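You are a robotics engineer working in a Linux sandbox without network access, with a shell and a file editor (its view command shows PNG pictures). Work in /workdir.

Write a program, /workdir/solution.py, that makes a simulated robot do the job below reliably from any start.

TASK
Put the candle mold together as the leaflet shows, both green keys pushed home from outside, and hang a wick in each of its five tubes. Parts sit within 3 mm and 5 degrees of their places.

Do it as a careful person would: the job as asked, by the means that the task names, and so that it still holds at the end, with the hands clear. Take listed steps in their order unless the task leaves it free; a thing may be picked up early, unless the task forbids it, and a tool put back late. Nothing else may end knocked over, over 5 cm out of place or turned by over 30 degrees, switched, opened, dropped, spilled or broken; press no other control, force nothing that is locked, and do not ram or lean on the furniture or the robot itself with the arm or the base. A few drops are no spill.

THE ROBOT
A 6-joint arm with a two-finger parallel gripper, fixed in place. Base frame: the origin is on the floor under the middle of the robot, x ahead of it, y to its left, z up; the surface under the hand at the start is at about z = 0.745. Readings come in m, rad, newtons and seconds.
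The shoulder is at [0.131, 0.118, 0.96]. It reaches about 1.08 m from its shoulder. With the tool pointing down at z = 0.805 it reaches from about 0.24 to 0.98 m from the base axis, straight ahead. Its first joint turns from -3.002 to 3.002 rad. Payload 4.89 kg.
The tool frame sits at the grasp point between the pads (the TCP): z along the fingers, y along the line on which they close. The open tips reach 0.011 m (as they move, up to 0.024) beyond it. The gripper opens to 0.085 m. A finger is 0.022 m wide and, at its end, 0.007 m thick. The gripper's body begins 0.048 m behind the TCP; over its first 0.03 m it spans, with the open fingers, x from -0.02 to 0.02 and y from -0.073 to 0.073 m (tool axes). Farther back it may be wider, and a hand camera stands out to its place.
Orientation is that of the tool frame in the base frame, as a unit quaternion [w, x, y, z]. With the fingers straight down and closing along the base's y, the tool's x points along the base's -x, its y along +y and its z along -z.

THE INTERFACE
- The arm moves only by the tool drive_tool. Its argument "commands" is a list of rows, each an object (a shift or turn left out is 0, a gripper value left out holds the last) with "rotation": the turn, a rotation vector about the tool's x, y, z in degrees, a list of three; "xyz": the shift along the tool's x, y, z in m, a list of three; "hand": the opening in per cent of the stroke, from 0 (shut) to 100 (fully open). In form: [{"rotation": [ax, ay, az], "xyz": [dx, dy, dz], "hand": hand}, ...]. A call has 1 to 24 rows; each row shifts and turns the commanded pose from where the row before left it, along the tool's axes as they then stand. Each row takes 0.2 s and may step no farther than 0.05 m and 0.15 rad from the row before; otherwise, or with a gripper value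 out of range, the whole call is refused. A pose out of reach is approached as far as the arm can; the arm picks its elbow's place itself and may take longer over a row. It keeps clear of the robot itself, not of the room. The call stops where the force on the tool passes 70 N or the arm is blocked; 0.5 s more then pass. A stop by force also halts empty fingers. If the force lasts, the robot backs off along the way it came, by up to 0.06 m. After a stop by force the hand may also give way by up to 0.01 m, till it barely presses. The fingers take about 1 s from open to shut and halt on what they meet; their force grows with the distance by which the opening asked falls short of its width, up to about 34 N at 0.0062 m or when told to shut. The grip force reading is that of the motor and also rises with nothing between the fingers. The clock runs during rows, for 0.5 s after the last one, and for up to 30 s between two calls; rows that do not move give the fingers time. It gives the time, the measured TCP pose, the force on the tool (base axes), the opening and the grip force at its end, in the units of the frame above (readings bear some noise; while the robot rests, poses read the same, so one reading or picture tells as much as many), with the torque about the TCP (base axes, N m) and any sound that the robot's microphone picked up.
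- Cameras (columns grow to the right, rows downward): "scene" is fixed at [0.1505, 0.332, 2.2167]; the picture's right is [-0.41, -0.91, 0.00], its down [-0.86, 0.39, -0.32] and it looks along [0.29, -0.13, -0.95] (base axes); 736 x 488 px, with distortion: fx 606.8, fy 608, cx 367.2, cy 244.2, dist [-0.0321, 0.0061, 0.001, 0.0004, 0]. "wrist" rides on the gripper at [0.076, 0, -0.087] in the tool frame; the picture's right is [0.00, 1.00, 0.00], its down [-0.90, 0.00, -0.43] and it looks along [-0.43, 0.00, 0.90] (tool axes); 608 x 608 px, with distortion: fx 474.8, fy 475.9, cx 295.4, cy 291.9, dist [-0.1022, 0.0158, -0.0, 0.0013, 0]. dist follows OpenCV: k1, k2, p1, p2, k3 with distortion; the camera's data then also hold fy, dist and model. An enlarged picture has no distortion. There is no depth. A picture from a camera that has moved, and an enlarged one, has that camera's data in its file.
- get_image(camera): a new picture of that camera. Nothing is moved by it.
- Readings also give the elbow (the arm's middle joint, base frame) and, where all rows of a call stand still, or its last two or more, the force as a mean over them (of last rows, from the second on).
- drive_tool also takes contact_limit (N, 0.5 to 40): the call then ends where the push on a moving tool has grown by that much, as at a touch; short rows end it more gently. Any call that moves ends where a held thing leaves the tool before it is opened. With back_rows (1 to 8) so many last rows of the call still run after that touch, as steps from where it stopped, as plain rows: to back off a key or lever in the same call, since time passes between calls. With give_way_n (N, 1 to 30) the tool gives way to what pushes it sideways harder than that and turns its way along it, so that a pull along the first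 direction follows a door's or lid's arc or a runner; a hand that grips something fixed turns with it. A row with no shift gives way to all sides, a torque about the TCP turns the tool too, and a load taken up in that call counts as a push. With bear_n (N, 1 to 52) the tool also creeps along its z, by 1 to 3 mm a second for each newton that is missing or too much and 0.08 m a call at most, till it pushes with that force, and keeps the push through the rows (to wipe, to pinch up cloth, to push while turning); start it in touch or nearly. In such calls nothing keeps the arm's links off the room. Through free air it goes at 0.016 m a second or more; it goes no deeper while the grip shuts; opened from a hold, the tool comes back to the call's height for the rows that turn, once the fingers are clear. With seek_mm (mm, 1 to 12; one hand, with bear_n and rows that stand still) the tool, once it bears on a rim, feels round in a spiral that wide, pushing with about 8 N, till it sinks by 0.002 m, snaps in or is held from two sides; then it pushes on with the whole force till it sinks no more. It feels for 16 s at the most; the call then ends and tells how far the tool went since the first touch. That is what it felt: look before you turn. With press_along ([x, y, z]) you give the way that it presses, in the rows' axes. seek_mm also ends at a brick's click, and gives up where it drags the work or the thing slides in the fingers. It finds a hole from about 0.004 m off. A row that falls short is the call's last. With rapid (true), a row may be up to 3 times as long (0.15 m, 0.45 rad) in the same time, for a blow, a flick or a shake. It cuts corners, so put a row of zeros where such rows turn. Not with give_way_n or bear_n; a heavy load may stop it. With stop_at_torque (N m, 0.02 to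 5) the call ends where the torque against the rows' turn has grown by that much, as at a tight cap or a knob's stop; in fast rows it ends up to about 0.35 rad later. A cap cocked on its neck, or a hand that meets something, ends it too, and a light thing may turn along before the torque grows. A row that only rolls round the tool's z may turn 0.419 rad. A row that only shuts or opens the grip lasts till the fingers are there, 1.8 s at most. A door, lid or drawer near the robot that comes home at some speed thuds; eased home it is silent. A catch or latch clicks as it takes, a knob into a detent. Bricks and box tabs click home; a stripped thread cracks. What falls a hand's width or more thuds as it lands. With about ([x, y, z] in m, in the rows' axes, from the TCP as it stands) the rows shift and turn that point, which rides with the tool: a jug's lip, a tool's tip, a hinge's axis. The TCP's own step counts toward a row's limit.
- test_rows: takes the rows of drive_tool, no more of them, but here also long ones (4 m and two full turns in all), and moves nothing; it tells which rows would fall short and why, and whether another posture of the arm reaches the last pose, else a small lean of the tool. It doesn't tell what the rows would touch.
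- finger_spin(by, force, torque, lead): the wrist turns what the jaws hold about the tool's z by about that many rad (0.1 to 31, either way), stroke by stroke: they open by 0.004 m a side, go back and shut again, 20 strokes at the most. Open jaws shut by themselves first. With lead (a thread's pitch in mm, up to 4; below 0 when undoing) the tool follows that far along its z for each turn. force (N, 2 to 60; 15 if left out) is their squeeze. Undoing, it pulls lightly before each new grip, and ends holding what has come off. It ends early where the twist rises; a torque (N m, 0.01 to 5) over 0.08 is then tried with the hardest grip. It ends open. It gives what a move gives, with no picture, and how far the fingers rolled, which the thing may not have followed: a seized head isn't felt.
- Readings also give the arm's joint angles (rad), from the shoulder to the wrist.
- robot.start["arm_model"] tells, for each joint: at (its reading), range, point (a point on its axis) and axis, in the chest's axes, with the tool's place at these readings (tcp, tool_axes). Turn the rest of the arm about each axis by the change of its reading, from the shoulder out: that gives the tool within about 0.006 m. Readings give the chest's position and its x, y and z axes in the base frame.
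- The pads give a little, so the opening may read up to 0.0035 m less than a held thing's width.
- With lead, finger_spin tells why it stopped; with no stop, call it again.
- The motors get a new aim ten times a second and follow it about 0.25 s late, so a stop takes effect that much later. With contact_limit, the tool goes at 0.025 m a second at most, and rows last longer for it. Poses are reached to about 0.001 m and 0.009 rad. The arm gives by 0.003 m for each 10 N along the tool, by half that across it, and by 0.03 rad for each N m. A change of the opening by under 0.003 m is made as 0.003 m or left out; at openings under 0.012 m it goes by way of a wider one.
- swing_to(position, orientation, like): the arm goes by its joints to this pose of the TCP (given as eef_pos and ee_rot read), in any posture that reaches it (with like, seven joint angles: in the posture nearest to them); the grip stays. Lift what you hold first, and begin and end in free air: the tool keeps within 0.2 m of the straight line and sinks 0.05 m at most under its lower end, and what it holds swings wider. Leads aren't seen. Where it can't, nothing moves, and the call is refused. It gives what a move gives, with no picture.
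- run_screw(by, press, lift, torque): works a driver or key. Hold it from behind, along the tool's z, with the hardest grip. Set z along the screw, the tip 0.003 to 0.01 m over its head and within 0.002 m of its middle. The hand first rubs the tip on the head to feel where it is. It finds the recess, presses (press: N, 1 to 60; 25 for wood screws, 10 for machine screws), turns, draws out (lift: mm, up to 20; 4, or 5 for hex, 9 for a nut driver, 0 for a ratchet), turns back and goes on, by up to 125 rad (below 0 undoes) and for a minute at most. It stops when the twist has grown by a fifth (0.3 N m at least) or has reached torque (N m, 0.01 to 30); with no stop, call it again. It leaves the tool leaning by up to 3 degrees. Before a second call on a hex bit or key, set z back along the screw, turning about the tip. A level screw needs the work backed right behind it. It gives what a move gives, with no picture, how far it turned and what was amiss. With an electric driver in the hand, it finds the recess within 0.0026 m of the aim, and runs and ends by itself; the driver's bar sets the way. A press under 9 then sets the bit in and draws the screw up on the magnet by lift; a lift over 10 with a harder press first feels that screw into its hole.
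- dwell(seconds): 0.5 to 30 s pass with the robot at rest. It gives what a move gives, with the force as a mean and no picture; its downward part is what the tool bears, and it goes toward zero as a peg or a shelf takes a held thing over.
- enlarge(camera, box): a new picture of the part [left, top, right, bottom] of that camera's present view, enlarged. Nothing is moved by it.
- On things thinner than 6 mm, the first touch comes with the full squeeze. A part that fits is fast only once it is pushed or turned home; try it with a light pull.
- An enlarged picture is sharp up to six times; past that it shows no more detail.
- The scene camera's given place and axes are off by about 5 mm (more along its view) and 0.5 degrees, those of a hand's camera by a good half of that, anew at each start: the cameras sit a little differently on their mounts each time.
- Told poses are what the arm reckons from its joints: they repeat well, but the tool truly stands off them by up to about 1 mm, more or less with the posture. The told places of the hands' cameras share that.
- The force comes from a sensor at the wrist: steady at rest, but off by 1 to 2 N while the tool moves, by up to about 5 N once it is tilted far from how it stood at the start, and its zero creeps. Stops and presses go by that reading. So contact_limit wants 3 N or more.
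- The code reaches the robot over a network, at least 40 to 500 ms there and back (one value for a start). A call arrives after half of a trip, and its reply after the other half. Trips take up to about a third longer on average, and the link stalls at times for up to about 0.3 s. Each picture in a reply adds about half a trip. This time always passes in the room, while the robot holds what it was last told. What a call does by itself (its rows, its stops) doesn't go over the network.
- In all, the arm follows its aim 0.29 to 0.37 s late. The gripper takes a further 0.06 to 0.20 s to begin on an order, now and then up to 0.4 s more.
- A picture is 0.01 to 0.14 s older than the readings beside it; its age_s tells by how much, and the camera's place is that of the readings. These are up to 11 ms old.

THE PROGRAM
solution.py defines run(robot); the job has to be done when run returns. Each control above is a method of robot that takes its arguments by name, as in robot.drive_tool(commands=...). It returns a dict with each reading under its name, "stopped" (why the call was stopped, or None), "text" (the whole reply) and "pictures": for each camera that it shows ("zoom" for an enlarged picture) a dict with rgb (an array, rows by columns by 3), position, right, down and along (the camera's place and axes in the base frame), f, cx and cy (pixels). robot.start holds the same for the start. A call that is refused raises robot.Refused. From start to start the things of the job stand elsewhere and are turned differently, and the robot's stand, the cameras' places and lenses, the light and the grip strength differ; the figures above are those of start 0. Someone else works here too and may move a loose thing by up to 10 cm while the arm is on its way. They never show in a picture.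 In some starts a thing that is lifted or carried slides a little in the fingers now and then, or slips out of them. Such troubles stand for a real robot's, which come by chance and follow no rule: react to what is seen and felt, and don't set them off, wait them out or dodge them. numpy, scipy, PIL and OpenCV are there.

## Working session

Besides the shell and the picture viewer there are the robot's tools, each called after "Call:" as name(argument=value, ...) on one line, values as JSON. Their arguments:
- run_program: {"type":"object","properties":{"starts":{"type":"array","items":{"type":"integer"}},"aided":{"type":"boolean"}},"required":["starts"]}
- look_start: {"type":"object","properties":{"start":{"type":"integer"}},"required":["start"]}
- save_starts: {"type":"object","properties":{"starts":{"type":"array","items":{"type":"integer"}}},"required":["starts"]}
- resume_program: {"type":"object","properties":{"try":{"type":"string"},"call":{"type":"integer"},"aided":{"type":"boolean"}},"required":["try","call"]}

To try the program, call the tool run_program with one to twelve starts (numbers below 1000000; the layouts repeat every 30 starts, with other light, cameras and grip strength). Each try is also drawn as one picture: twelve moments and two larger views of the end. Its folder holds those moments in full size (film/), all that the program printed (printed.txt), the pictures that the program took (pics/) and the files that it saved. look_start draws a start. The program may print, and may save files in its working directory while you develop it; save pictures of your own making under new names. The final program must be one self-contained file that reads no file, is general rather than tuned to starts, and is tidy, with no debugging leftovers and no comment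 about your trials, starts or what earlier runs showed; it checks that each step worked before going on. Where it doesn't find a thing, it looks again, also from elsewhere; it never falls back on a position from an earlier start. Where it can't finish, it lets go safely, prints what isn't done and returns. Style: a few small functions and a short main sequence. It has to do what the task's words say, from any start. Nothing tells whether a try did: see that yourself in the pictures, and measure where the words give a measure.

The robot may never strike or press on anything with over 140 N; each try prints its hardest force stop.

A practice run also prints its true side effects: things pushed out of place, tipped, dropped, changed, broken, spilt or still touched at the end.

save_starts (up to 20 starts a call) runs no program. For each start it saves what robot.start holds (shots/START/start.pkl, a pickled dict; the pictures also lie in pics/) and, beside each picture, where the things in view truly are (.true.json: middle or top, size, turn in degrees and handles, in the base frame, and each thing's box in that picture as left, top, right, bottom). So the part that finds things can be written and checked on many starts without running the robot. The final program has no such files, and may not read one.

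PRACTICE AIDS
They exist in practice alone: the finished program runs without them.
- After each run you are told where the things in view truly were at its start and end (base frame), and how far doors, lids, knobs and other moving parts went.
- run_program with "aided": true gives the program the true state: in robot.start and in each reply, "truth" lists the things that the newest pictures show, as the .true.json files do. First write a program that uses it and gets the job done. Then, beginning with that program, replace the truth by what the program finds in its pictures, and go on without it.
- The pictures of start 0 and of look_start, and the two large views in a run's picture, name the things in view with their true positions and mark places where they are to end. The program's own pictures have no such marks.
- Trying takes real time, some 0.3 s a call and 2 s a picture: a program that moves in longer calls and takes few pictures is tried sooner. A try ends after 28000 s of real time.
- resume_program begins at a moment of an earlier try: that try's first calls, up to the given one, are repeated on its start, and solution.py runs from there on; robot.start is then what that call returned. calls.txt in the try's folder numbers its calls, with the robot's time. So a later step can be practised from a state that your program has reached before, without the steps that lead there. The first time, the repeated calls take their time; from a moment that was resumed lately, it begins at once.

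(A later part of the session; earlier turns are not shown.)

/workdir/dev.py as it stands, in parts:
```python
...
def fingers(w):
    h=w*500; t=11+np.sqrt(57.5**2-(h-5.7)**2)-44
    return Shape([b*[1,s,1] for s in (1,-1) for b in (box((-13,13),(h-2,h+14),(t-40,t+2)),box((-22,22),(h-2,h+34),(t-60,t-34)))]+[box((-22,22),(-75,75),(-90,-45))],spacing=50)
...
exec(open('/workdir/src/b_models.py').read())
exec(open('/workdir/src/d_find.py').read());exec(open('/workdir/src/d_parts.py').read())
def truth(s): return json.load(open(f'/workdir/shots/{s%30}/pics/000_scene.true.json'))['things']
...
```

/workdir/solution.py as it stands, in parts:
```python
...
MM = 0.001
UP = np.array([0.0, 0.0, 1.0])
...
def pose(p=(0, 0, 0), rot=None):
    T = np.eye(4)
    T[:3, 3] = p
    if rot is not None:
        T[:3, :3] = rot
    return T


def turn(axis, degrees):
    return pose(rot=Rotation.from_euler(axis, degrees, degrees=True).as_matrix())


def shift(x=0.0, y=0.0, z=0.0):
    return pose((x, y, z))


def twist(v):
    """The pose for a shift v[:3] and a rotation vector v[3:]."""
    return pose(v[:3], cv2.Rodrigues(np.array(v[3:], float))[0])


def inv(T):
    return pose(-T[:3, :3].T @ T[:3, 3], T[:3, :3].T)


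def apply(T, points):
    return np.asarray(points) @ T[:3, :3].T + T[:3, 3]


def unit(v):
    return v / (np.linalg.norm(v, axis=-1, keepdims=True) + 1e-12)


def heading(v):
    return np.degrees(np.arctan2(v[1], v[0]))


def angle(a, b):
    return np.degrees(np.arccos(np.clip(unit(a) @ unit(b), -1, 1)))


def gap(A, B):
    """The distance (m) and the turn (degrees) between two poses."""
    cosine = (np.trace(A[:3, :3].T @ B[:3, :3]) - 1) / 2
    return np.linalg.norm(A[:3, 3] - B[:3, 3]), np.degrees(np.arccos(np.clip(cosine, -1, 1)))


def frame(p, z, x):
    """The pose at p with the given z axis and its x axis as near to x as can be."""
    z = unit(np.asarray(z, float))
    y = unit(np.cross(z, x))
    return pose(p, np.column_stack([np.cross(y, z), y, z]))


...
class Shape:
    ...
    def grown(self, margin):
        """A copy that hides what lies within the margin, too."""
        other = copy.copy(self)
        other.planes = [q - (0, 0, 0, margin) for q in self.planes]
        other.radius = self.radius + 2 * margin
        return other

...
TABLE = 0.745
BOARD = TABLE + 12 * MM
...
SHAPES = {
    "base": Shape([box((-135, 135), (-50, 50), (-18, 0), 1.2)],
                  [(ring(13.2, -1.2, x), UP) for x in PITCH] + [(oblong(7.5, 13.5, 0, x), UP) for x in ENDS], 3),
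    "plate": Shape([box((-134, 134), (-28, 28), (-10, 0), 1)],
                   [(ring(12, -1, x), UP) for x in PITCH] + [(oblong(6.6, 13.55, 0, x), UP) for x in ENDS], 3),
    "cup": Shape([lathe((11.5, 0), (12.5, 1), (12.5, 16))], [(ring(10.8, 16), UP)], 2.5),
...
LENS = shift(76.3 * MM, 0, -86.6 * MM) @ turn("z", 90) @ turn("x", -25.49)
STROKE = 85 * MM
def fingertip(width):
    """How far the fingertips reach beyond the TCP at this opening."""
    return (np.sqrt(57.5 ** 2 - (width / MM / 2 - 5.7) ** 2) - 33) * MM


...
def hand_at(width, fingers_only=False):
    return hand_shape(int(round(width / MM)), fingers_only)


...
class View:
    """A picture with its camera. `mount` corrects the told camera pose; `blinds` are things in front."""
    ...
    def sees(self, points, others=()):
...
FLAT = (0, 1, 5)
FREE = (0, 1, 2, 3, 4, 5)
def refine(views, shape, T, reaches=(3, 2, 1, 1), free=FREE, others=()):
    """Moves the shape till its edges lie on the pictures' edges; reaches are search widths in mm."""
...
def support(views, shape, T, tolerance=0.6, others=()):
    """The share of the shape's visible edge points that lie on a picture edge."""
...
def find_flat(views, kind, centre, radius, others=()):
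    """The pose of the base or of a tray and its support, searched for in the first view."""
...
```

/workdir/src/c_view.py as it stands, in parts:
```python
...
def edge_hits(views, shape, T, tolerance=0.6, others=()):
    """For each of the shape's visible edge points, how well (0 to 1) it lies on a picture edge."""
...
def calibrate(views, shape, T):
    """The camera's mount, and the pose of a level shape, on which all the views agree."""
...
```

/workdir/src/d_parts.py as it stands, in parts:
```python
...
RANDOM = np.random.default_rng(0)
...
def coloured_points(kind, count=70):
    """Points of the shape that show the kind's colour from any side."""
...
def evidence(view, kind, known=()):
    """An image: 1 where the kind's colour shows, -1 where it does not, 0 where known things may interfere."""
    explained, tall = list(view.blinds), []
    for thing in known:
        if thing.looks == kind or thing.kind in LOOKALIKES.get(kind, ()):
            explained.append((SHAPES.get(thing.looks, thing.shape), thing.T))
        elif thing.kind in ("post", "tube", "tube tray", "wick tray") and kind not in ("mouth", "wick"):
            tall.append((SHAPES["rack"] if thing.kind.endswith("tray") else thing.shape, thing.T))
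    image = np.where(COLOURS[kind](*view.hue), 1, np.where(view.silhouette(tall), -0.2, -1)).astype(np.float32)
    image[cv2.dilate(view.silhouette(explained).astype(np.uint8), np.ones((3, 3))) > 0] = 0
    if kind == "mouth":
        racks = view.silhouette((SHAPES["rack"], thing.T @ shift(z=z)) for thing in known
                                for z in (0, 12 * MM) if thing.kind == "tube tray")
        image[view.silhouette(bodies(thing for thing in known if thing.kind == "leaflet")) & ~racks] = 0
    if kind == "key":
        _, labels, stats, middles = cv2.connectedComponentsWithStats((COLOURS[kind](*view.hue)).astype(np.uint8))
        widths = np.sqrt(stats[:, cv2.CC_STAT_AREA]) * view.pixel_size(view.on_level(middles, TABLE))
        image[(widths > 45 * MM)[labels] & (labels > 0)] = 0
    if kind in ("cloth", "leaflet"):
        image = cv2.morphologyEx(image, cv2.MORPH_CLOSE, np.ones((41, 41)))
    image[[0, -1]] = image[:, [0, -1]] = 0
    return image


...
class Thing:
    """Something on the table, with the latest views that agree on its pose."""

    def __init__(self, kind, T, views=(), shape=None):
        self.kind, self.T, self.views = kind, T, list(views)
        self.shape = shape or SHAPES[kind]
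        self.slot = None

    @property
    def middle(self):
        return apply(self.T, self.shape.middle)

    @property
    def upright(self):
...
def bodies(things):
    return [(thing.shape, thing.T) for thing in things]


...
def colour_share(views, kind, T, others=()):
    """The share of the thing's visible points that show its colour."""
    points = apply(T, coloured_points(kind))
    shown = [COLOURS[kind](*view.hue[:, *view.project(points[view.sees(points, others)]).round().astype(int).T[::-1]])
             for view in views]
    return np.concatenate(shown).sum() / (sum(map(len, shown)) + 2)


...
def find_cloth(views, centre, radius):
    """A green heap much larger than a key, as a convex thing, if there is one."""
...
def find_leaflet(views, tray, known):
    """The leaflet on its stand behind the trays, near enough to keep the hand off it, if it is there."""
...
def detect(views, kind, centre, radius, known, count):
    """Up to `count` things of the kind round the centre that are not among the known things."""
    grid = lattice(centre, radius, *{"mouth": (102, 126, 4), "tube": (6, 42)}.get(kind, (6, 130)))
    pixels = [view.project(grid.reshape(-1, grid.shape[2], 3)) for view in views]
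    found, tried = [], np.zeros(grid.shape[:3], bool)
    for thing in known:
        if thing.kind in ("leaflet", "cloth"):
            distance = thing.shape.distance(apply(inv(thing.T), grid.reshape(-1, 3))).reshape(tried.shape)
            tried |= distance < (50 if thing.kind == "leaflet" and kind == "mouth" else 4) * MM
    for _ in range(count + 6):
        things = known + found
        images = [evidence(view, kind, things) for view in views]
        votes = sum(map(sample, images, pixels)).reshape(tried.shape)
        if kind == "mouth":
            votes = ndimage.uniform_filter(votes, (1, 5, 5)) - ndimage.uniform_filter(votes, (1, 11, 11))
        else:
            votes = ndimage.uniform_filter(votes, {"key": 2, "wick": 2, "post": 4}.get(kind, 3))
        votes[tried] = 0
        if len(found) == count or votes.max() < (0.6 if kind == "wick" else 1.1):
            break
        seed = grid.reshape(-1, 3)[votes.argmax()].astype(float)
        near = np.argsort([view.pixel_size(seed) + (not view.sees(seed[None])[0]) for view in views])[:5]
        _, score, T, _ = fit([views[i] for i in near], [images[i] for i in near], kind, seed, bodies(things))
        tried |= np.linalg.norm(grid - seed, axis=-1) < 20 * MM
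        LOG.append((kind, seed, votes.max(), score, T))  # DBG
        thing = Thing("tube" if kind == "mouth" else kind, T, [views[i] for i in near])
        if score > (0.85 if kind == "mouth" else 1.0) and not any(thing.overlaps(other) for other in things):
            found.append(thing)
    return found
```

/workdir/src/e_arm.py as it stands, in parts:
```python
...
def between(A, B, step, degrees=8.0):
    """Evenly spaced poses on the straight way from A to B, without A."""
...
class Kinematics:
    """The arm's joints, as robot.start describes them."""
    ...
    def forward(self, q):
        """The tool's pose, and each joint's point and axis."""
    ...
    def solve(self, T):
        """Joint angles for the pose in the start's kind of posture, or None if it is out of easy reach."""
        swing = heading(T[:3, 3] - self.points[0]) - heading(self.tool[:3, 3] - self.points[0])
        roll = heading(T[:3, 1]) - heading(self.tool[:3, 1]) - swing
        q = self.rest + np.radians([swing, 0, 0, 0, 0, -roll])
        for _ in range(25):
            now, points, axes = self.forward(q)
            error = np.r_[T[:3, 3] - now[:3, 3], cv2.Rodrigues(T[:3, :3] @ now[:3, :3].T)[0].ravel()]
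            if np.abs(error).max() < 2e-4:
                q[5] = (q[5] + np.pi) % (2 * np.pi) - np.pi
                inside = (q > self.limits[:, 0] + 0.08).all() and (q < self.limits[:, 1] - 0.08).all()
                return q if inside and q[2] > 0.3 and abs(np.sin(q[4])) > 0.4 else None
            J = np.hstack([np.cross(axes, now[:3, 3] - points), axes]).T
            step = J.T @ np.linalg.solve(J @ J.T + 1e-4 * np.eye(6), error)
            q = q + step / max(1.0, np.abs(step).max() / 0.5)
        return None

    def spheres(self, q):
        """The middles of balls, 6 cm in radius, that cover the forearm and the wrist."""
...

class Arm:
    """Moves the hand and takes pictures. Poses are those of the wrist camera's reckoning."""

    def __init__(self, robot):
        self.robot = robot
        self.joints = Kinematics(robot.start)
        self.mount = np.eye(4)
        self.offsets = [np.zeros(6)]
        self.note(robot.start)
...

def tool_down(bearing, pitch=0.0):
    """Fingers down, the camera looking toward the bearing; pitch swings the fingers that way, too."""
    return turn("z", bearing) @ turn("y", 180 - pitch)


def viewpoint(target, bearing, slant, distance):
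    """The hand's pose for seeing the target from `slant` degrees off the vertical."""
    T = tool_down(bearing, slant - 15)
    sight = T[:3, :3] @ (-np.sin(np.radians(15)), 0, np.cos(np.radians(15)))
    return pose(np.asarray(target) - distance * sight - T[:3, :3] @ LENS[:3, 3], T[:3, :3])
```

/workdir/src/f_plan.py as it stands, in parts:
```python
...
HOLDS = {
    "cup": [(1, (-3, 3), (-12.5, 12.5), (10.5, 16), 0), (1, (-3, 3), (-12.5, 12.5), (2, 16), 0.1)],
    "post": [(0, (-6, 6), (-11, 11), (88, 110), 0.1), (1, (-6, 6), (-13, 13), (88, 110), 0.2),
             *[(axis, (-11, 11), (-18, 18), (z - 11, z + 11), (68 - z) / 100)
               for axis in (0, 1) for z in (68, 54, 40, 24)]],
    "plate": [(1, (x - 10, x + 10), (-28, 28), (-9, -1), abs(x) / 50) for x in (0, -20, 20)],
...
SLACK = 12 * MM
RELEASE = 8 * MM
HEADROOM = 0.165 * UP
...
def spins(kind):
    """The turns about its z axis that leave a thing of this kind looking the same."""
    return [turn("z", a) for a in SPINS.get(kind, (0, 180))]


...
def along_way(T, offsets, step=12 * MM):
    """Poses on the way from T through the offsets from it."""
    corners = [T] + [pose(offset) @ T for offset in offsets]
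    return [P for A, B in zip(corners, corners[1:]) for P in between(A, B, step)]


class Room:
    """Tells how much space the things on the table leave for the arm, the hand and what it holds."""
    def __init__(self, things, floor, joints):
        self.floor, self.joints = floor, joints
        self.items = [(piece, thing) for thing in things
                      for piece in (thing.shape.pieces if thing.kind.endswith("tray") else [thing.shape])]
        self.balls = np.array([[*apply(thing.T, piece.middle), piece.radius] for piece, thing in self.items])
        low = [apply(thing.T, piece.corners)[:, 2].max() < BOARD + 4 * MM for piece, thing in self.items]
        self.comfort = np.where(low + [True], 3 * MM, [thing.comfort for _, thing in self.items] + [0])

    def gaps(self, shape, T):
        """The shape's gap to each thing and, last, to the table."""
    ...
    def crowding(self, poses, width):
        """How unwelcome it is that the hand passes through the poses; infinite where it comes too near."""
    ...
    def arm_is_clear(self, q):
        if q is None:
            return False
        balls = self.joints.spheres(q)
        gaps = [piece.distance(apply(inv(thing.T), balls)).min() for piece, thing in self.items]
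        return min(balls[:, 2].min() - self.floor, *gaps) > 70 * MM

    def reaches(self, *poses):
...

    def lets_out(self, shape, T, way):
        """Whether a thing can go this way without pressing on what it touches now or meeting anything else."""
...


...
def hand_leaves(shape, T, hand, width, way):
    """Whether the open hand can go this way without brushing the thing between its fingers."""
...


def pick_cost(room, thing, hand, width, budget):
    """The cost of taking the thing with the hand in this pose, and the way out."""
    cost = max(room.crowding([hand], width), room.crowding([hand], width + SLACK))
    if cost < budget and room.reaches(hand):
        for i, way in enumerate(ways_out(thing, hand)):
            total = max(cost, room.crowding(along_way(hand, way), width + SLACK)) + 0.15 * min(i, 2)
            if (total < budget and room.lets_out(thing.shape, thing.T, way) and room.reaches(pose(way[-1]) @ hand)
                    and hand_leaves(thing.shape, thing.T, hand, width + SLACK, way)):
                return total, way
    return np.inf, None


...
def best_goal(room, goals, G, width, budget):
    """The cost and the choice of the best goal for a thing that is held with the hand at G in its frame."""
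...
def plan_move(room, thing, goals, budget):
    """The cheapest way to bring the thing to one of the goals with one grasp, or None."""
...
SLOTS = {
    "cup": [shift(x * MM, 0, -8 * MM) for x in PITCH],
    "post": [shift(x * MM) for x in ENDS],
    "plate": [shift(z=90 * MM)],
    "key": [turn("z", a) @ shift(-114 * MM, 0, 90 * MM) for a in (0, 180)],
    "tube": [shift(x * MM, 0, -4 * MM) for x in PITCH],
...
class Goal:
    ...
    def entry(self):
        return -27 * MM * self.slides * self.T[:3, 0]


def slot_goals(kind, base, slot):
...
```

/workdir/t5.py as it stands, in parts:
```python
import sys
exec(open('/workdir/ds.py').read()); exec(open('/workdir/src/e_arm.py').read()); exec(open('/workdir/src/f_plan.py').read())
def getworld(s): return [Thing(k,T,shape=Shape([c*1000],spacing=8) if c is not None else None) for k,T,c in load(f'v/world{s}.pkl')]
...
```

View /workdir/v/a.png

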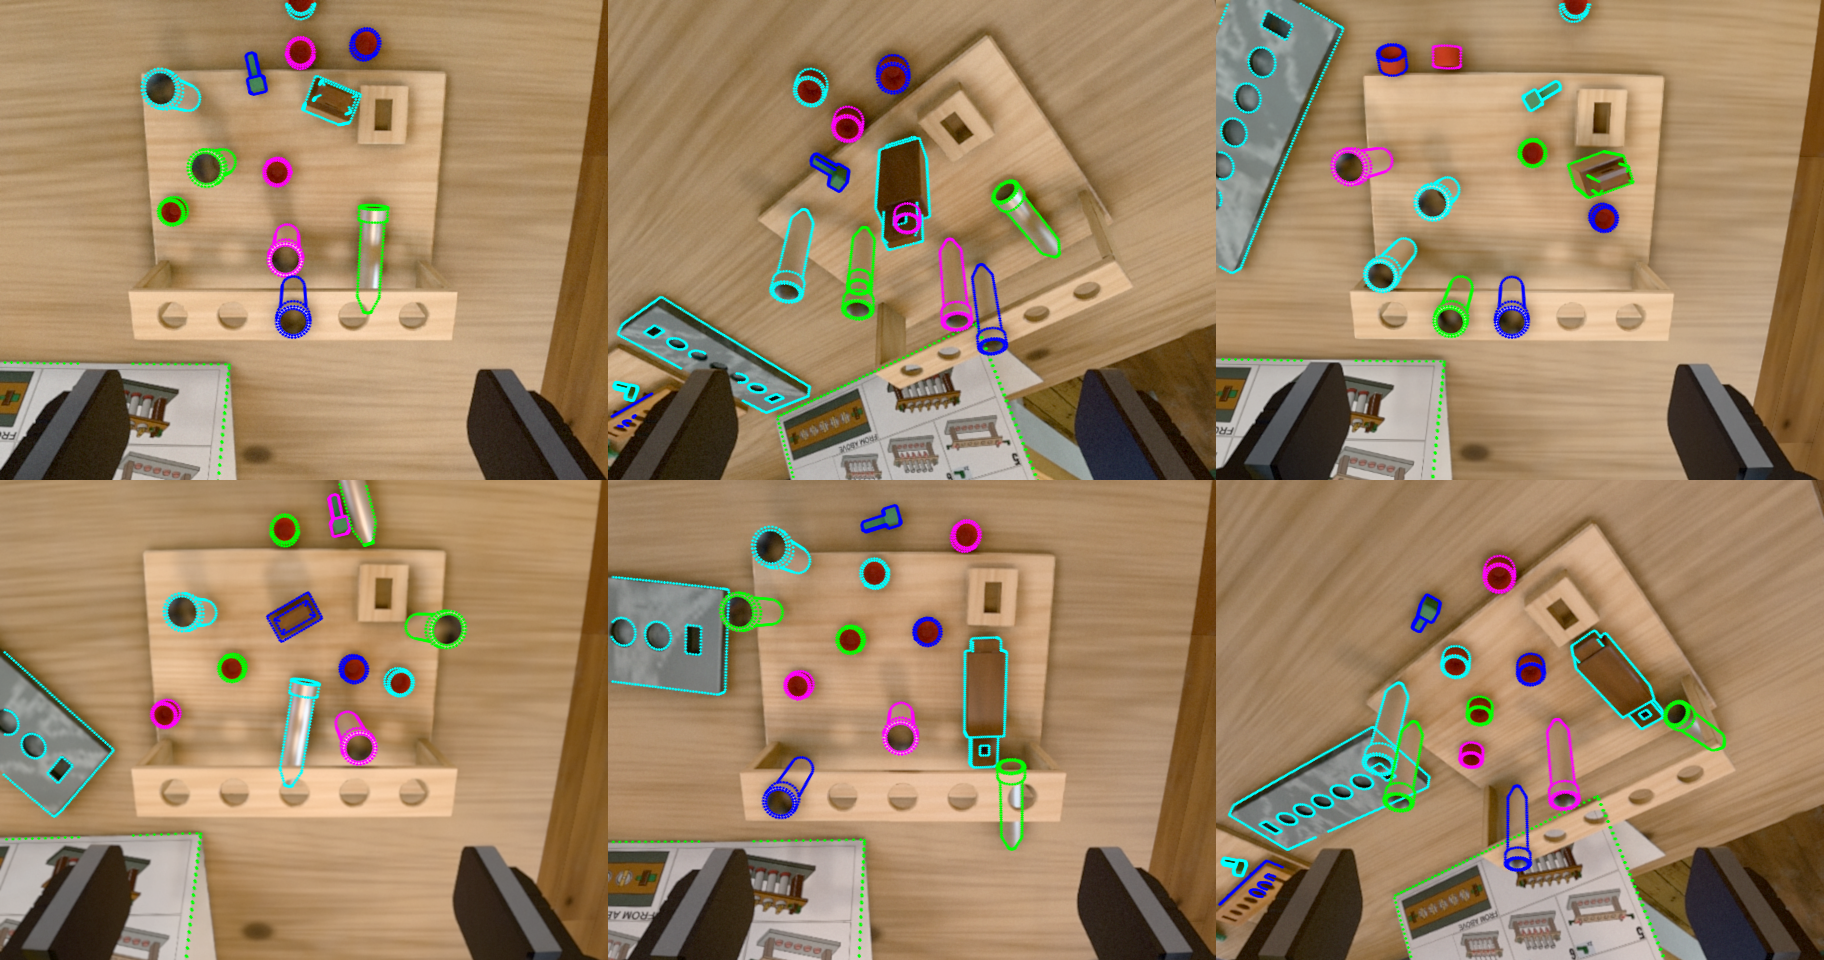

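```bash
cd /workdir && python3 - <<'E'
def sub(f,a,b):
    s=open(f).read(); assert a in s,(f,a); open(f,'w').write(s.replace(a,b,1))
f='src/e_arm.py'
sub(f,'''            q = q + step / max(1.0, np.abs(step).max() / 0.5)
''','''            q = q + step / max(1.0, np.abs(step).max() / 0.5)
            if q[2] < 0.1:
                break
''')
s=open(f).read()
i=s.index('class Arm:'); j=s.index('def tool_down')
s=s[:i]+'''class Trouble(Exception):
    """A step did not work."""


class Arm:
    """Moves the hand and takes pictures. Poses are those of the wrist camera's reckoning."""

    def __init__(self, robot):
        self.robot = robot
        self.joints = Kinematics(robot.start)
        self.mount, self.wood = np.eye(4), None
        self.offsets = [np.zeros(6)]
        self.note(robot.start)

    def note(self, reply):
        w, x, y, z = reply["ee_rot"]
        self.reading = pose(reply["eef_pos"], Rotation.from_quat([x, y, z, w]).as_matrix())
        bias = twist(np.mean(self.offsets[-12:], axis=0))
        self.hand = pose(self.reading[:3, 3] + bias[:3, 3], bias[:3, :3] @ self.reading[:3, :3])
        self.q = np.array(reply["joint angles"])[self.joints.used]
        self.width, self.force, self.stopped = reply["width"], np.array(reply["contact_force"]), reply["stopped"]

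    def follow(self, path, step=45 * MM, **options):
        """Drives through the poses and comes to rest; returns False if something stopped the hand."""
        poses = [T for A, B in zip([self.hand, *path], path) for T in between(A, B, step)]
        poses += [path[-1]] * (1 if step < 10 * MM else 3)
        while poses:
            batch = between(self.hand, poses[0], 48 * MM, 8.4) + poses[1:]
            batch, poses = batch[:24], batch[24:]
            moves = [inv(A) @ B for A, B in zip([self.hand, *batch], batch)]
            self.note(self.robot.drive_tool(commands=[
                {"xyz": M[:3, 3].tolist(), "rotation": Rotation.from_matrix(M[:3, :3]).as_rotvec(True).tolist()}
                for M in moves], **options))
            log("    drive", len(moves), options or "", "off", (self.hand[:3, 3] - batch[-1][:3, 3]) / MM, "%.2f" % gap(self.hand, batch[-1])[1], "F", self.force, self.stopped or "", level=2)  # DBG
            if self.stopped:
                return False
        return True

    def go(self, *path, step=45 * MM, **options):
        """Like follow, for a way that has to be free."""
        if not self.follow(path, step, **options):
            raise Trouble(f"the hand was stopped: {self.stopped}")

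    def grip(self, width):
        row = {"hand": float(np.clip(100 * width / STROKE, 0, 100))}
        self.note(self.robot.drive_tool(commands=[row, {}]))
        log("    grip %.1f -> %.1f" % (width / MM, self.width / MM), "F", self.force, self.stopped or "", level=2)  # DBG
        return self.width

    def look(self):
        view = View(self.robot.get_image(camera="wrist")["pictures"]["wrist"], self.mount, self.wood)
        self.hand = view.told @ inv(LENS)
        spin = cv2.Rodrigues(self.hand[:3, :3] @ self.reading[:3, :3].T)[0].ravel()
        self.offsets.append(np.r_[self.hand[:3, 3] - self.reading[:3, 3], spin])
        log("    look", self.offsets[-1][:3] / MM, level=2)  # DBG
        view.blinds = [(hand_at(self.width, True).grown(1.5 * MM), self.hand)]
        return view


'''+s[j:]
open(f,'w').write(s)
f='src/f_plan.py'
sub(f,'''            total = max(cost, room.crowding(along_way(hand, way), width + SLACK)) + 0.15 * min(i, 2)
            if (total < budget and room.lets_out(thing.shape, thing.T, way) and room.reaches(pose(way[-1]) @ hand)
                    and hand_leaves(thing.shape, thing.T, hand, width + SLACK, way)):
                return total, way
''','''            if room.reaches(pose(way[-1]) @ hand):
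                total = max(cost, room.crowding(along_way(hand, way), width + SLACK)) + 0.15 * min(i, 2)
                if (total < budget and room.lets_out(thing.shape, thing.T, way)
                        and hand_leaves(thing.shape, thing.T, hand, width + SLACK, way)):
                    return total, way
''')
sub(f,'''        self.balls = np.array([[*apply(thing.T, piece.middle), piece.radius] for piece, thing in self.items])''','''        self.balls = np.array([[*apply(thing.T, piece.middle), piece.radius] for piece, thing in self.items])''')
sub(f,"min(balls[:, 2].min() - self.floor, *gaps)","min([balls[:, 2].min() - self.floor, *gaps])")
sub('src/d_parts.py','''        self.slot = None

''','''        self.slot = None

    @property
    def loose(self):
        return self.kind in HOLDS and self.slot is None

''')
sub('src/d_parts.py','''        thing = Thing("tube" if kind == "mouth" else kind, T, [views[i] for i in near])
''','''        thing = Thing("tube" if kind == "mouth" else kind, T)
        if kind in ("cup", "tube") and not thing.upright:
            thing.T = frame(T[:3, 3], T[:3, 2], UP + (1e-3, 0, 0))
''')
sub('src/d_parts.py','''    """Something on the table, with the latest views that agree on its pose."""

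    def __init__(self, kind, T, views=(), shape=None):
        self.kind, self.T, self.views = kind, T, list(views)
''','''    """Something on the table; a part of the mold that is in its place has that slot's number."""

    def __init__(self, kind, T, shape=None):
        self.kind, self.T = kind, T
''')
E
cat > src/g_cell.py <<'E'


# ---------------------------------------------------------------- the table and what is on it

CEILING = TABLE + 0.155
SEARCH_ORDER = ("plate", "mouth", "post", "cup", "key", "tube", "wick")
SUPPLIES = {"tube tray": {"tube": 5, "cup": 5, "post": 1, "key": 1},
            "wick tray": {"plate": 1, "wick": 5, "post": 1, "key": 1}}


def likeness(view, kind, T, others):
    """How well the view agrees with a thing of this kind in this pose; over 1 is a sure match."""
    return support([view], SHAPES[kind], T, others=others) + 0.5 * colour_share([view], kind, T, others)


class Cell:
    """The arm, the things on the table and the thing in the hand, whose pose is kept in the hand's frame."""

    def __init__(self, robot):
        self.arm = Arm(robot)
        self.things, self.held, self.base = [], None, None
        self.floor = TABLE
        self.clues = []

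    def every(self, kind):
        return [thing for thing in self.things if thing.kind == kind]

    def missing(self, kind):
        return len(SLOTS[kind]) - len(self.every(kind)) - (self.held is not None and self.held.kind == kind)

    def open_slots(self, kind):
        return [i for i in range(len(SLOTS[kind])) if all(thing.slot != i for thing in self.every(kind))]

    def room(self, *without):
        return Room([thing for thing in self.things if thing not in without], self.floor, self.arm.joints)

    def others(self, thing):
        return bodies(other for other in self.things if other is not thing)

    def forget(self, thing):
        """Drops a thing that is not where it should be, and keeps its last place as a clue."""
        self.things.remove(thing)
        self.clues.insert(0, thing.middle)

    # ------------------------------------------------ getting about

    def load(self, hand):
        """The shapes that move with the hand, placed for this pose of it."""
        return [(hand_at(self.arm.width), hand)] + ([(self.held.shape, hand @ self.held.T)] if self.held else [])

    def headway(self, hand):
        """How far the hand and what it holds are above all the parts."""
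        return min(apply(T, shape.corners)[:, 2].min() for shape, T in self.load(hand)) - CEILING

    def is_free(self, room, hand):
        return (self.headway(hand) > -5 * MM and room.reaches(hand)
                and all(room.gaps(shape, T).min() > 12 * MM for shape, T in self.load(hand)))

    def rise(self):
        if self.headway(self.arm.hand) < -3 * MM:
            self.arm.go(shift(z=-self.headway(self.arm.hand)) @ self.arm.hand, step=15 * MM)

    def route(self, goal):
        """A way over everything to the pose, along which all joints turn evenly, or None."""
        room, joints = self.room(), self.arm.joints
        end = joints.solve(goal)
        if end is None:
            return None
        count = int(np.abs(end - self.arm.q).max() / 0.12) + 2
        level = [joints.forward(q)[0] for q in np.linspace(self.arm.q, end, count + 1)[1:-1]]
        for lift in (0, 0.04, 0.08, 0.14):
            path = [shift(z=max(lift, -self.headway(T))) @ T for T in level]
            if all(self.is_free(room, T) for T in path):
                return path + [goal]
        return None

    def travel(self, goal):
        self.rise()
        path = self.route(goal)
        if path is None:
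            self.arm.go(*self.route(viewpoint(0.8 * self.arm.hand[:3, 3] * (1, 1, 0) + TABLE * UP,
                                              heading(self.arm.hand[:3, 3]), 15, 0.5)) or [self.arm.hand])
            path = self.route(goal)
        if path is None:
            raise Trouble("there is no free way for the hand")
        self.arm.go(*path)

    def observe(self, target, swing, slant, distance):
        """A view of the target from about the given side (degrees off the robot's), in a list; empty if there is none."""
        room = self.room()
        for more_swing, more_slant in itertools.product((0, -20, 20, -45, 45), (0, 7, 14, 22, -10, -25)):
            hand = viewpoint(target, heading(target) + swing + more_swing, slant + more_slant, distance)
            if self.is_free(room, hand):
                self.travel(hand)
                return [self.arm.look()]
        return []

    # ------------------------------------------------ finding things

    def locate(self, kind, centre, backing=()):
        """The pose of the base or of a tray, looked for from more and more places round the centre."""
        for swing, distance in itertools.product((0, -22, 22, -44, 44), (0.55, 0.45)):
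            target = apply(turn("z", swing), centre)
            for view in self.observe(target, 0, 15, distance):
                score, T = find_flat([view, *backing], kind, target, 0.33)
                apart = all(np.linalg.norm(thing.middle - apply(T, SHAPES[kind].middle)) > 0.15
                            for thing in self.things if thing.kind in {"base", *SUPPLIES} - {kind})
                log("locate", kind, swing, "%.2f" % score, apart)  # DBG
                if score > (0.7 if kind == "base" else 0.5) and apart:
                    return T, view
        raise Trouble(f"the {kind} is nowhere to be seen")

    def find_base(self):
        """Finds the base, and from views all round it learns how the wrist camera sits."""
        start = apply(turn("z", heading(self.arm.hand[:3, 3])), (0.6, 0, TABLE))
        T, overview = self.locate("base", start)
        self.arm.wood = overview.wood
        side = 0.08 * unit(np.cross(UP, T[:3, 3]))
        views = [view for aside, swing, slant in ((1, 0, 10), (-1, 0, 10), (0, -85, 10), (0, 0, 42), (0, 85, 10), (0, 160, 5))
                 for view in self.observe(T[:3, 3] + aside * side, swing, slant, 0.34)]
        self.arm.mount, T = calibrate(views, SHAPES["base"], T)
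        log("mount", self.arm.mount[:3, 3] / MM, "base", T[:3, 3] / MM, "support %.2f" % support(views, SHAPES["base"], T))  # DBG
        self.base, self.floor = Thing("base", T), T[2, 3] - 18 * MM
        self.things.append(self.base)

    def views_round(self, centre, swing=0.0, distance=0.45):
        ahead = unit(centre * (1, 1, 0))
        return [view for far, more, slant in ((0.06, 0, 8), (0, -40, 38), (0, 40, 38), (-0.08, 0, 15))
                for view in self.observe(centre + far * ahead, swing + more, slant, distance)]

    def scan(self, views, centre, radius, wanted):
        """Adds up to the wanted numbers of things, found round the centre."""
        for looks in SEARCH_ORDER:
            kind = "tube" if looks == "mouth" else looks
            count = min(wanted.get(kind, 0), self.missing(kind))
            for thing in detect(views, looks, centre, radius, self.things, count) if count else ():
                wanted = {**wanted, kind: wanted[kind] - 1}
                self.things.append(thing)
                self.claim(thing)
                log("  found", describe(thing))  # DBG

    def survey(self):
        self.find_base()
        middle = self.observe(self.base.T[:3, 3], 0, 15, 0.55)
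        views, zones = list(middle), []
        for kind, swing in (("tube tray", 26), ("wick tray", -26)):
            T, overview = self.locate(kind, apply(turn("z", swing), self.base.T[:3, 3]), middle)
            centre = apply(T, (-0.14, 0, 0.02))
            near = self.views_round(centre)
            T = refine(near, SHAPES[kind], T, (6, 4, 2, 1), FLAT)
            self.things.append(Thing(kind, shift(z=self.floor + 12 * MM - T[2, 3]) @ T))
            views += [overview, *near]
            zones.append((near, centre, 0.27, SUPPLIES[kind]))
        self.things += find_leaflet(views, self.every("tube tray")[0].T, self.things)
        self.things += find_cloth(views, zones[1][1], 0.45)
        for zone in zones:
            self.scan(*zone)

    def search(self, kinds):
        """Looks for missing things, first where they were last, then all over the table, till the kinds are complete."""
        trays = [apply(thing.T, (-0.14, 0, 0.02)) for thing in self.things if thing.kind in SUPPLIES]
        around = [apply(turn("z", heading(self.base.middle) + swing), (far, 0, TABLE))
                  for far, swing in itertools.product((0.45, 0.8), (0, 30, -30))]
        for centre in [*self.clues[:2], *trays, self.base.middle, *around]:
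            if not any(self.missing(kind) for kind in kinds):
                break
            centre = np.array([*centre[:2], BOARD])
            log("search", centre, {kind: self.missing(kind) for kind in SLOTS if self.missing(kind)})  # DBG
            views = self.views_round(centre, RANDOM.uniform(-20, 20), RANDOM.uniform(0.36, 0.45))
            for view in views:
                self.weed(view)
            self.scan(views, centre, 0.22, {kind: 5 for kind in SLOTS})
        self.clues = []

    # ------------------------------------------------ keeping track

    def claim(self, thing):
        """Notes it if a part sits in one of the mold's open slots."""
        for slot in self.open_slots(thing.kind):
            seat = self.base.T @ SLOTS[thing.kind][slot]
            distance, _ = gap(thing.T, seat)
            tilt = min(gap(thing.T @ spin, seat)[1] for spin in spins(thing.kind))
            if thing.kind in ("cup", "tube"):
                tilt = angle(thing.T[:3, 2], UP)
            if distance < 2.6 * MM and tilt < 4.5:
                thing.slot, thing.T = slot, seat

    def track(self, thing, view):
        """Refines where on its level the thing stands; returns False if the view shows that it is not there."""
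        others, kind = self.others(thing), thing.looks
        if view.sees(apply(thing.T, coloured_points(kind)), others).mean() < 0.3:
            return True
        free = (0, 1) if thing.kind in ("cup", "tube") and thing.upright else FLAT
        T = refine([view], SHAPES[kind], thing.T, (3, 2, 1, 1), free, others)
        score = likeness(view, kind, T, others)
        log("  track", thing.kind, (T[:3, 3] - thing.T[:3, 3]) / MM, "%.1f deg, score %.2f" % (gap(T, thing.T)[1], score), level=1)  # DBG
        if score > 0.7:
            thing.T = T
        return score > 0.7

    def weed(self, view):
        """Forgets the loose things that the view shows to be gone, and returns them."""
        gone = []
        for thing in [thing for thing in self.things if thing.loose]:
            others, kind = self.others(thing), thing.looks
            shown = view.sees(apply(thing.T, coloured_points(kind)), others).mean()
            if shown > 0.6 and colour_share([view], kind, thing.T, others) < 0.2:
                T = refine([view], SHAPES[kind], thing.T, (3, 2, 1), FLAT, others)
                log("  doubt", thing.kind, "%.2f" % likeness(view, kind, T, others))  # DBG
                if likeness(view, kind, T, others) < 0.55:
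                    self.forget(thing)
                    gone.append(thing)
        return gone

    def check(self, thing):
        """Looks whether the thing and its neighbours are still in their places."""
        view = self.arm.look()
        if not self.track(thing, view):
            self.forget(thing)
            raise Trouble(f"a {thing.kind} is not where it was")
        for other in self.weed(view):
            raise Trouble(f"a {other.kind} has moved")

    def move_mold(self, T):
        self.base.T = T
        for thing in self.things:
            if thing.slot is not None:
                thing.T = T @ SLOTS[thing.kind][thing.slot]

    def track_mold(self, view):
        """Refines where the mold stands, by its topmost flat part; returns False if it is not there."""
        part = next((thing for thing in self.every("plate") if not thing.loose), self.base)
        relative, others = inv(part.T) @ self.base.T, self.others(part)
        T = refine([view], part.shape, part.T, (4, 3, 2, 1, 0.7), FLAT, others)
        hits = edge_hits([view], part.shape, T, others=others)
        log("  mold", part.kind, (T[:3, 3] - part.T[:3, 3]) / MM, "%.2f deg" % gap(T, part.T)[1], len(hits), "%.2f" % (hits.sum() / (len(hits) + 1e-9)), level=1)  # DBG
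        if len(hits) > 60 and hits.mean() > 0.5:
            self.move_mold(T @ relative)
        return len(hits) <= 60 or hits.mean() > 0.5

    def track_held(self, view):
        """Measures how the thing sits in the fingers; returns False if it is not there."""
        thing, hand = self.held, self.arm.hand
        free = FREE if thing.kind == "plate" else (0, 1, 2, 4)
        tips = shift(z=fingertip(self.arm.width) - 5 * MM)
        slides = [(0, 0, 0), *itertools.product((0, -5, 5), (0, 5, 10), (0, -8, 8, -18, 18))]
        best = 0, thing.T
        for x, z, pitch in slides:
            start = hand @ shift(x * MM, 0, z * MM) @ tips @ turn("y", pitch) @ inv(tips) @ thing.T
            T = refine([view], thing.shape, start, (3, 2, 1.5, 1, 0.7), free, axes=hand[:3, :3])
            best = max(best, (likeness(view, thing.kind, T, ()), inv(hand) @ T), key=lambda entry: entry[0])
            if best[0] > 1.05:
                break
        log("  held", thing.kind, (apply(best[1], thing.shape.middle) - thing.middle) / MM, "%.1f deg, score %.2f" % (gap(best[1], thing.T)[1], best[0]), (x, z, pitch), level=1)  # DBG
        if best[0] > 0.7:
            thing.T = best[1]
        view.blinds.append((thing.shape.grown(1.5 * MM), hand @ thing.T))
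        return best[0] > 0.7
E
cat > src/h_work.py <<'E'


# ---------------------------------------------------------------- picking and placing

def pick(cell, plan):
    """Takes the thing, lifts it over everything and checks that it is in the fingers."""
    arm, thing, (_, G, width) = cell.arm, plan.thing, plan.grasp
    thing.T = thing.T @ plan.spin
    *low, top = plan.way

    def at(*offsets):
        return [pose(offset) @ thing.T @ G for offset in offsets]

    arm.grip(width + SLACK)
    cell.travel(*at(top))
    cell.check(thing)
    arm.go(*at(top - HEADROOM + 35 * MM * UP), step=20 * MM)
    cell.check(thing)
    for offset in [*low[::-1], np.zeros(3)]:
        arm.go(*at(offset), step=5 * MM, contact_limit=6)
    reading = arm.grip(width - 7 * MM)
    log("  gripped %.1f of %.1f" % (reading / MM, width / MM), level=1)  # DBG
    if not -5 * MM < reading - width < 2.5 * MM:
        cell.forget(thing)
        raise Trouble(f"the fingers did not close on the {thing.kind}")
    path = at(*low, top)
    cell.things.remove(thing)
    cell.held, thing.T = thing, inv(G)
    for T in path:
        arm.go(T, step=12 * MM)
    check_held(cell, arm.look())


def check_held(cell, view):
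    if not cell.track_held(view):
        kind, cell.held = cell.held.kind, None
        cell.clues.insert(0, cell.arm.hand[:3, 3])
        raise Trouble(f"the {kind} is no longer in the fingers")


def aim(cell, goal):
    """Measures the held thing and the mold afresh."""
    view = cell.arm.look()
    check_held(cell, view)
    if goal.anchor is cell.base and not cell.track_mold(view):
        raise Trouble("the mold is not where it was")


def push_home(cell, goal, nudge):
    """Feels the held thing into its seat; returns whether it got there."""
    arm = cell.arm
    seat = pose(nudge) @ goal.T @ inv(cell.held.T)
    back = unit(goal.entry) if goal.slides else UP
    arm.go(pose(goal.entry + (goal.depth + 4 * MM) * UP) @ seat, step=8 * MM)
    free = not goal.slides or arm.follow([pose(goal.entry) @ seat], 2 * MM, contact_limit=5)
    if free and (goal.slides or goal.depth > 20 * MM):
        free = arm.follow([pose(8 * MM * back) @ seat], 4 * MM, contact_limit=6)
    if free:
        beyond = 0 if goal.drop and not goal.slides else 2 * MM
        arm.follow([pose(-beyond * back) @ seat], 1.5 * MM, contact_limit=6)
    short = (arm.hand[:3, 3] - seat[:3, 3]) @ back
    log("  home: short by %.1f" % (short / MM), "F", arm.force, arm.stopped or "", level=1)  # DBG
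    return short < 2 * MM


def place(cell, goals, width):
    """Sets the held thing down at the best of the goals and checks that it stays there."""
    arm, thing = cell.arm, cell.held
    _, goal = best_goal(cell.room(), goals, inv(thing.T), width, 6)
    if goal is None:
        raise Trouble(f"the {thing.kind} cannot be set down as it sits in the fingers")

    def over(height):
        return pose(goal.entry + height * UP) @ goal.T @ inv(thing.T)

    if thing.kind == "plate":
        aside = 0.15 * goal.T[:3, 1] * -np.sign(goal.T[:3, 1] @ goal.T[:3, 3])
        cell.travel(pose(aside) @ over(HEADROOM[2]))
        aim(cell, goal)
    cell.travel(over(HEADROOM[2]))
    aim(cell, goal)
    for nudge in np.array([(0, 0, 0), (0, 0, 0), (1.5, 0, 0), (-1.5, 0, 0), (0, 1.5, 0), (0, -1.5, 0)]) * MM:
        arm.go(over(goal.depth + 18 * MM + 12 * MM * goal.slides), step=20 * MM)
        aim(cell, goal)
        if push_home(cell, goal, nudge):
            break
        if goal.slides:
            arm.go(over(0), step=8 * MM)
    else:
        raise Trouble(f"the {thing.kind} does not go in")
    cell.held, thing.T = None, shift(z=-goal.drop) @ goal.T
    cell.things.append(thing)
    arm.grip(width + RELEASE)
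    arm.go(shift(z=45 * MM) @ arm.hand, step=10 * MM)
    cell.check(thing)
    cell.claim(thing)
    log("  placed", describe(thing), (inv(cell.base.T) @ thing.T)[:3, 3] / MM)  # DBG
    cell.rise()


# ---------------------------------------------------------------- choosing what to do next

def mold_goals(cell, kind):
    slots = cell.open_slots(kind)
    return [goal for slot in (slots if kind in ("post", "key") else slots[:1])
            for goal in slot_goals(kind, cell.base, slot)]


def choose(cell, kind):
    """The plan for the next move that brings a thing of this kind nearer to the mold."""
    loose = sorted((thing for thing in cell.every(kind) if thing.loose), key=lambda thing: not thing.upright)
    for budget in (0.5, 1.6):
        for thing in loose:
            plan = plan_move(cell.room(thing), thing, mold_goals(cell, kind), budget)
            if plan:
                return plan
    raise Trouble(f"no {kind} can be taken")
E
cat > src/y_main.py <<'E'


def run(robot):
    cell = Cell(robot)
    cell.survey()
    cell.search(SLOTS)
    dump(cell, "survey")  # DBG
    troubles = 0
    while troubles < 4:
        kind = next((kind for kind in SLOTS if cell.open_slots(kind)), None)
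        if kind is None:
            break
        try:
            cell.search([kind])
            plan = choose(cell, kind)
            log("plan", describe(plan.thing), "cost %.2f" % plan.cost, "tip", apply(plan.grasp.G, (0, 0, fingertip(plan.grasp.width))) / MM, "slant %.0f" % angle(plan.grasp.G[:3, 2], -UP))  # DBG
            pick(cell, plan)
            place(cell, plan.goals, plan.grasp.width)
        except Trouble as trouble:
            print("Trouble:", trouble)
            dump(cell, "trouble%d" % troubles)  # DBG
            troubles += 1
            if cell.held:
                break
            cell.arm.grip(cell.arm.width + RELEASE)
            cell.rise()
E
cat > src/z_debug.py <<'E'


import pickle, time
LEVEL_SHOWN = 2
T0 = time.time()
np.set_printoptions(precision=1, suppress=True, linewidth=200)
def log(*a, level=0):
    if level <= LEVEL_SHOWN: print(*a, *(["[%.0fs]" % (time.time() - T0)] if level == 0 else []), flush=True)
def describe(t):
    return "%s %s tilt %.0f slot %s" % (t.kind, np.round(t.middle / MM).astype(int).tolist(), angle(t.T[:3, 2], UP), t.slot)
def dump(cell, name):
    pickle.dump(dict(things=[(t.kind, t.T, t.shape.solids[0] if t.kind == "cloth" else None, t.slot) for t in cell.things],
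                     held=cell.held and (cell.held.kind, cell.held.T), mount=cell.arm.mount, wood=cell.arm.wood, floor=cell.floor,
                     hand=cell.arm.hand, width=cell.arm.width), open(name + ".pkl", "wb"))
E
cat > build.sh <<'E'
#!/bin/bash
# build.sh      -> debug build of solution.py;   build.sh final -> without '# DBG' lines and z_debug.py
cd /workdir
if [ "$1" = final ]; then cat src/[a-y]_*.py | grep -v '# DBG$' > solution.py; else cat src/[a-z]_*.py "$@" > solution.py; fi
python3 -c "import ast;ast.parse(open('/workdir/solution.py').read())"; python3 -m pyflakes solution.py 2>/dev/null
E
./build.sh; wc solution.py
```

```text
 1608 10121 77702 solution.py
```

Call:
run_program(starts=[5])

```text
start 5: the program ran to its end; ended at 410 s after 179 calls; force stops 0; side effects: none; picture: runs/009_start5/film.png
truly, at the start (base frame, m): soapstone mold base middle [0.448, 0.589, 0.754], turned 53.0 degrees; rubber tip cup middle [0.078, 0.722, 0.753], turned -34.0 degrees; tin candle tube middle [0.154, 0.908, 0.81], turned -94.0 degrees; waxed wick middle [0.678, 0.521, 0.82], turned 40.0 degrees; rubber tip cup middle [0.13, 0.776, 0.765], turned 146.0 degrees; tin candle tube middle [0.215, 0.867, 0.81], turned -105.0 degrees; waxed wick middle [0.71, 0.483, 0.82], turned 40.0 degrees; rubber tip cup middle [0.138, 0.715, 0.753], turned -141.0 degrees; tin candle tube middle [0.227, 0.691, 0.81], turned 12.0 degrees; waxed wick middle [0.743, 0.445, 0.82], turned 40.0 degrees; rubber tip cup middle [0.229, 0.776, 0.765], turned -5.0 degrees; tin candle tube middle [0.262, 0.839, 0.81], turned -133.0 degrees; waxed wick middle [0.775, 0.407, 0.82], turned 40.0 degrees; rubber tip cup middle [0.297, 0.779, 0.765],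 turned 134.0 degrees; tin candle tube middle [0.354, 0.806, 0.814], turned -45.0 degrees; waxed wick middle [0.807, 0.368, 0.82], turned 40.0 degrees
truly, at the end (base frame, m): soapstone mold base middle [0.448, 0.589, 0.754], turned 53.0 degrees; rubber tip cup middle [0.448, 0.589, 0.763], turned -66.0 degrees; tin candle tube middle [0.154, 0.908, 0.81], turned -94.0 degrees; waxed wick middle [0.678, 0.521, 0.82], turned 40.0 degrees; rubber tip cup middle [0.13, 0.776, 0.765], turned 150.0 degrees; tin candle tube middle [0.215, 0.867, 0.81], turned -105.0 degrees; waxed wick middle [0.71, 0.483, 0.82], turned 40.0 degrees; rubber tip cup middle [0.405, 0.531, 0.763], turned -127.0 degrees; tin candle tube middle [0.227, 0.691, 0.81], turned 12.0 degrees; waxed wick middle [0.743, 0.445, 0.82], turned 40.0 degrees; rubber tip cup middle [0.427, 0.56, 0.763], turned -16.0 degrees; tin candle tube middle [0.262, 0.839, 0.81], turned -133.0 degrees; waxed wick middle [0.775, 0.407, 0.82], turned 40.0 degrees; rubber tip cup middle [0.469, 0.618, 0.763], turned 127.0 degrees; tin candle tube middle [0.354, 0.806, 0.814], turned -45.0 degrees; waxed wick middle [0.807, 0.368, 0.82], turned 40.0 degrees
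[-0.4  0.2  0.3] 
    drive 8  off [ 0.   0.2 -0. ] 0.00 F [-0.7  0.  -0.3] 
    look [ 0.3 -0.8  0.1]
  track cup [ 0.1 -0.7  0. ] 0.0 deg, score 1.37
  placed cup [448, 591, 763] tilt 0 slot 2 [ 0.  0. -8.] [409s]
    drive 9  off [-0.   0.4 -0.4] 0.04 F [-0.3 -0.6 -0.1] 
plan cup [266, 722, 765] tilt 0 slot None cost 0.31 tip [ 0.   0.  11.8] slant 0 [425s]
    grip 37.0 -> 37.5 F [-0.5 -0.7 -0.4] 
    drive 11  off [-0.  -0.1  0.2] 0.09 F [-0.9  0.  -0.6] 
    look [ 0.6 -0.5 -0.1]
  track cup [ 0.1 -0.   0. ] 0.0 deg, score 1.39
    drive 10  off [ 0.4  0.1 -0.2] 0.12 F [-0.5 -0.3  0. ] 
    look [ 0.4 -0.5  0.2]
  track cup [0.  0.3 0. ] 0.0 deg, score 1.33
    drive 9 {'contact_limit': 6} off [ 0.4 -0.2  0.3] 0.40 F [-0.1  0.   0. ] 
    grip 18.0 -> 20.1 F [ 0.1 -0.6  1.4] 
  gripped 20.1 of 25.0
    drive 17  off [ 0.  -0.9  0.2] 0.17 F [-1.  -0.2 -0.8] 
    look [ 0.5 -0.4 -0.1]
  held cup [-1.9 -0.2  3. ] 0.1 deg, score 1.12 (0, 0, 0)
    drive 11  off [ 0.4  1.2 -0.6] 0.29 F [-1.6 -0.6  0.3] 
    look [ 0.5 -0.5  0.1]
  held cup [-0.2 -0.1  0.2] 0.0 deg, score 1.06 (0, 0, 0)
  mold base [-0.1 -0.4  0. ] 0.05 deg 271 0.85
    drive 10  off [-0.2  0.5 -0.7] 0.49 F [ 0.  -0.5  0. ] 
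    look [ 0.3 -0.4  0.2]
  held cup [ 0.2 -0.5 -0.4] 0.3 deg, score 1.12 (0, 0, 0)
  mold base [0.2 0.6 0. ] 0.09 deg 183 0.97
    drive 3  off [-0.2 -0.7 -0.2] 0.42 F [-0.6 -0.1  0.5] 
    drive 11 {'contact_limit': 6} off [2.  1.  1.8] 0.15 F [2.3 2.7 3.5] 
  home: short by -0.2 F [2.3 2.7 3.5] 
    grip 33.0 -> 33.3 F [-1.1  0.4  0.2] 
    drive 8  off [-1.6 -0.3 -1.8] 0.51 F [-0.9 -0.3 -0.3] 
    look [ 0.8 -0.7  0. ]
  track cup [-0.7 -0.8  0. ] 0.0 deg, score 1.37
  placed cup [469, 620, 763] tilt 0 slot 3 [36.  0. -8.] [485s]
    drive 9  off [-0.5  0.7  0.3] 0.04 F [-0.2 -0.1  0.2] 
plan cup [128, 776, 765] tilt 0 slot None cost 0.58 tip [-0.4  0.  11.8] slant 15 [495s]
    grip 37.0 -> 37.2 F [0.  0.  0.5] 
    drive 19  off [ 0.1  0.3 -1.7] 0.06 F [-0.4 -0.3 -0.1] 
    look [ 0.4 -0.6  0.1]
  track cup [-0.5 -0.2  0. ] 0.0 deg, score 1.36
    drive 10  off [ 0.4 -0.5  0.3] 0.05 F [-0.5  0.   0.6] 
    look [ 0.6 -1.  -0.1]
  track cup [-0.3  0.2  0. ] 0.0 deg, score 1.30
    drive 9 {'contact_limit': 6} off [ 0.4 -0.3 -0.2] 0.44 F [-0.6  0.2  0.1] 
    grip 18.0 -> 19.5 F [-1.2  0.7  2.7] 
  gripped 19.5 of 25.0
Trouble: the fingers did not close on the cup
    grip 27.5 -> 27.3 F [-0.8  0.2 -0.3] 
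    drive 12  off [ 0.   0.2 -0.1] 0.00 F [-0.8 -0.1 -0.2]
```

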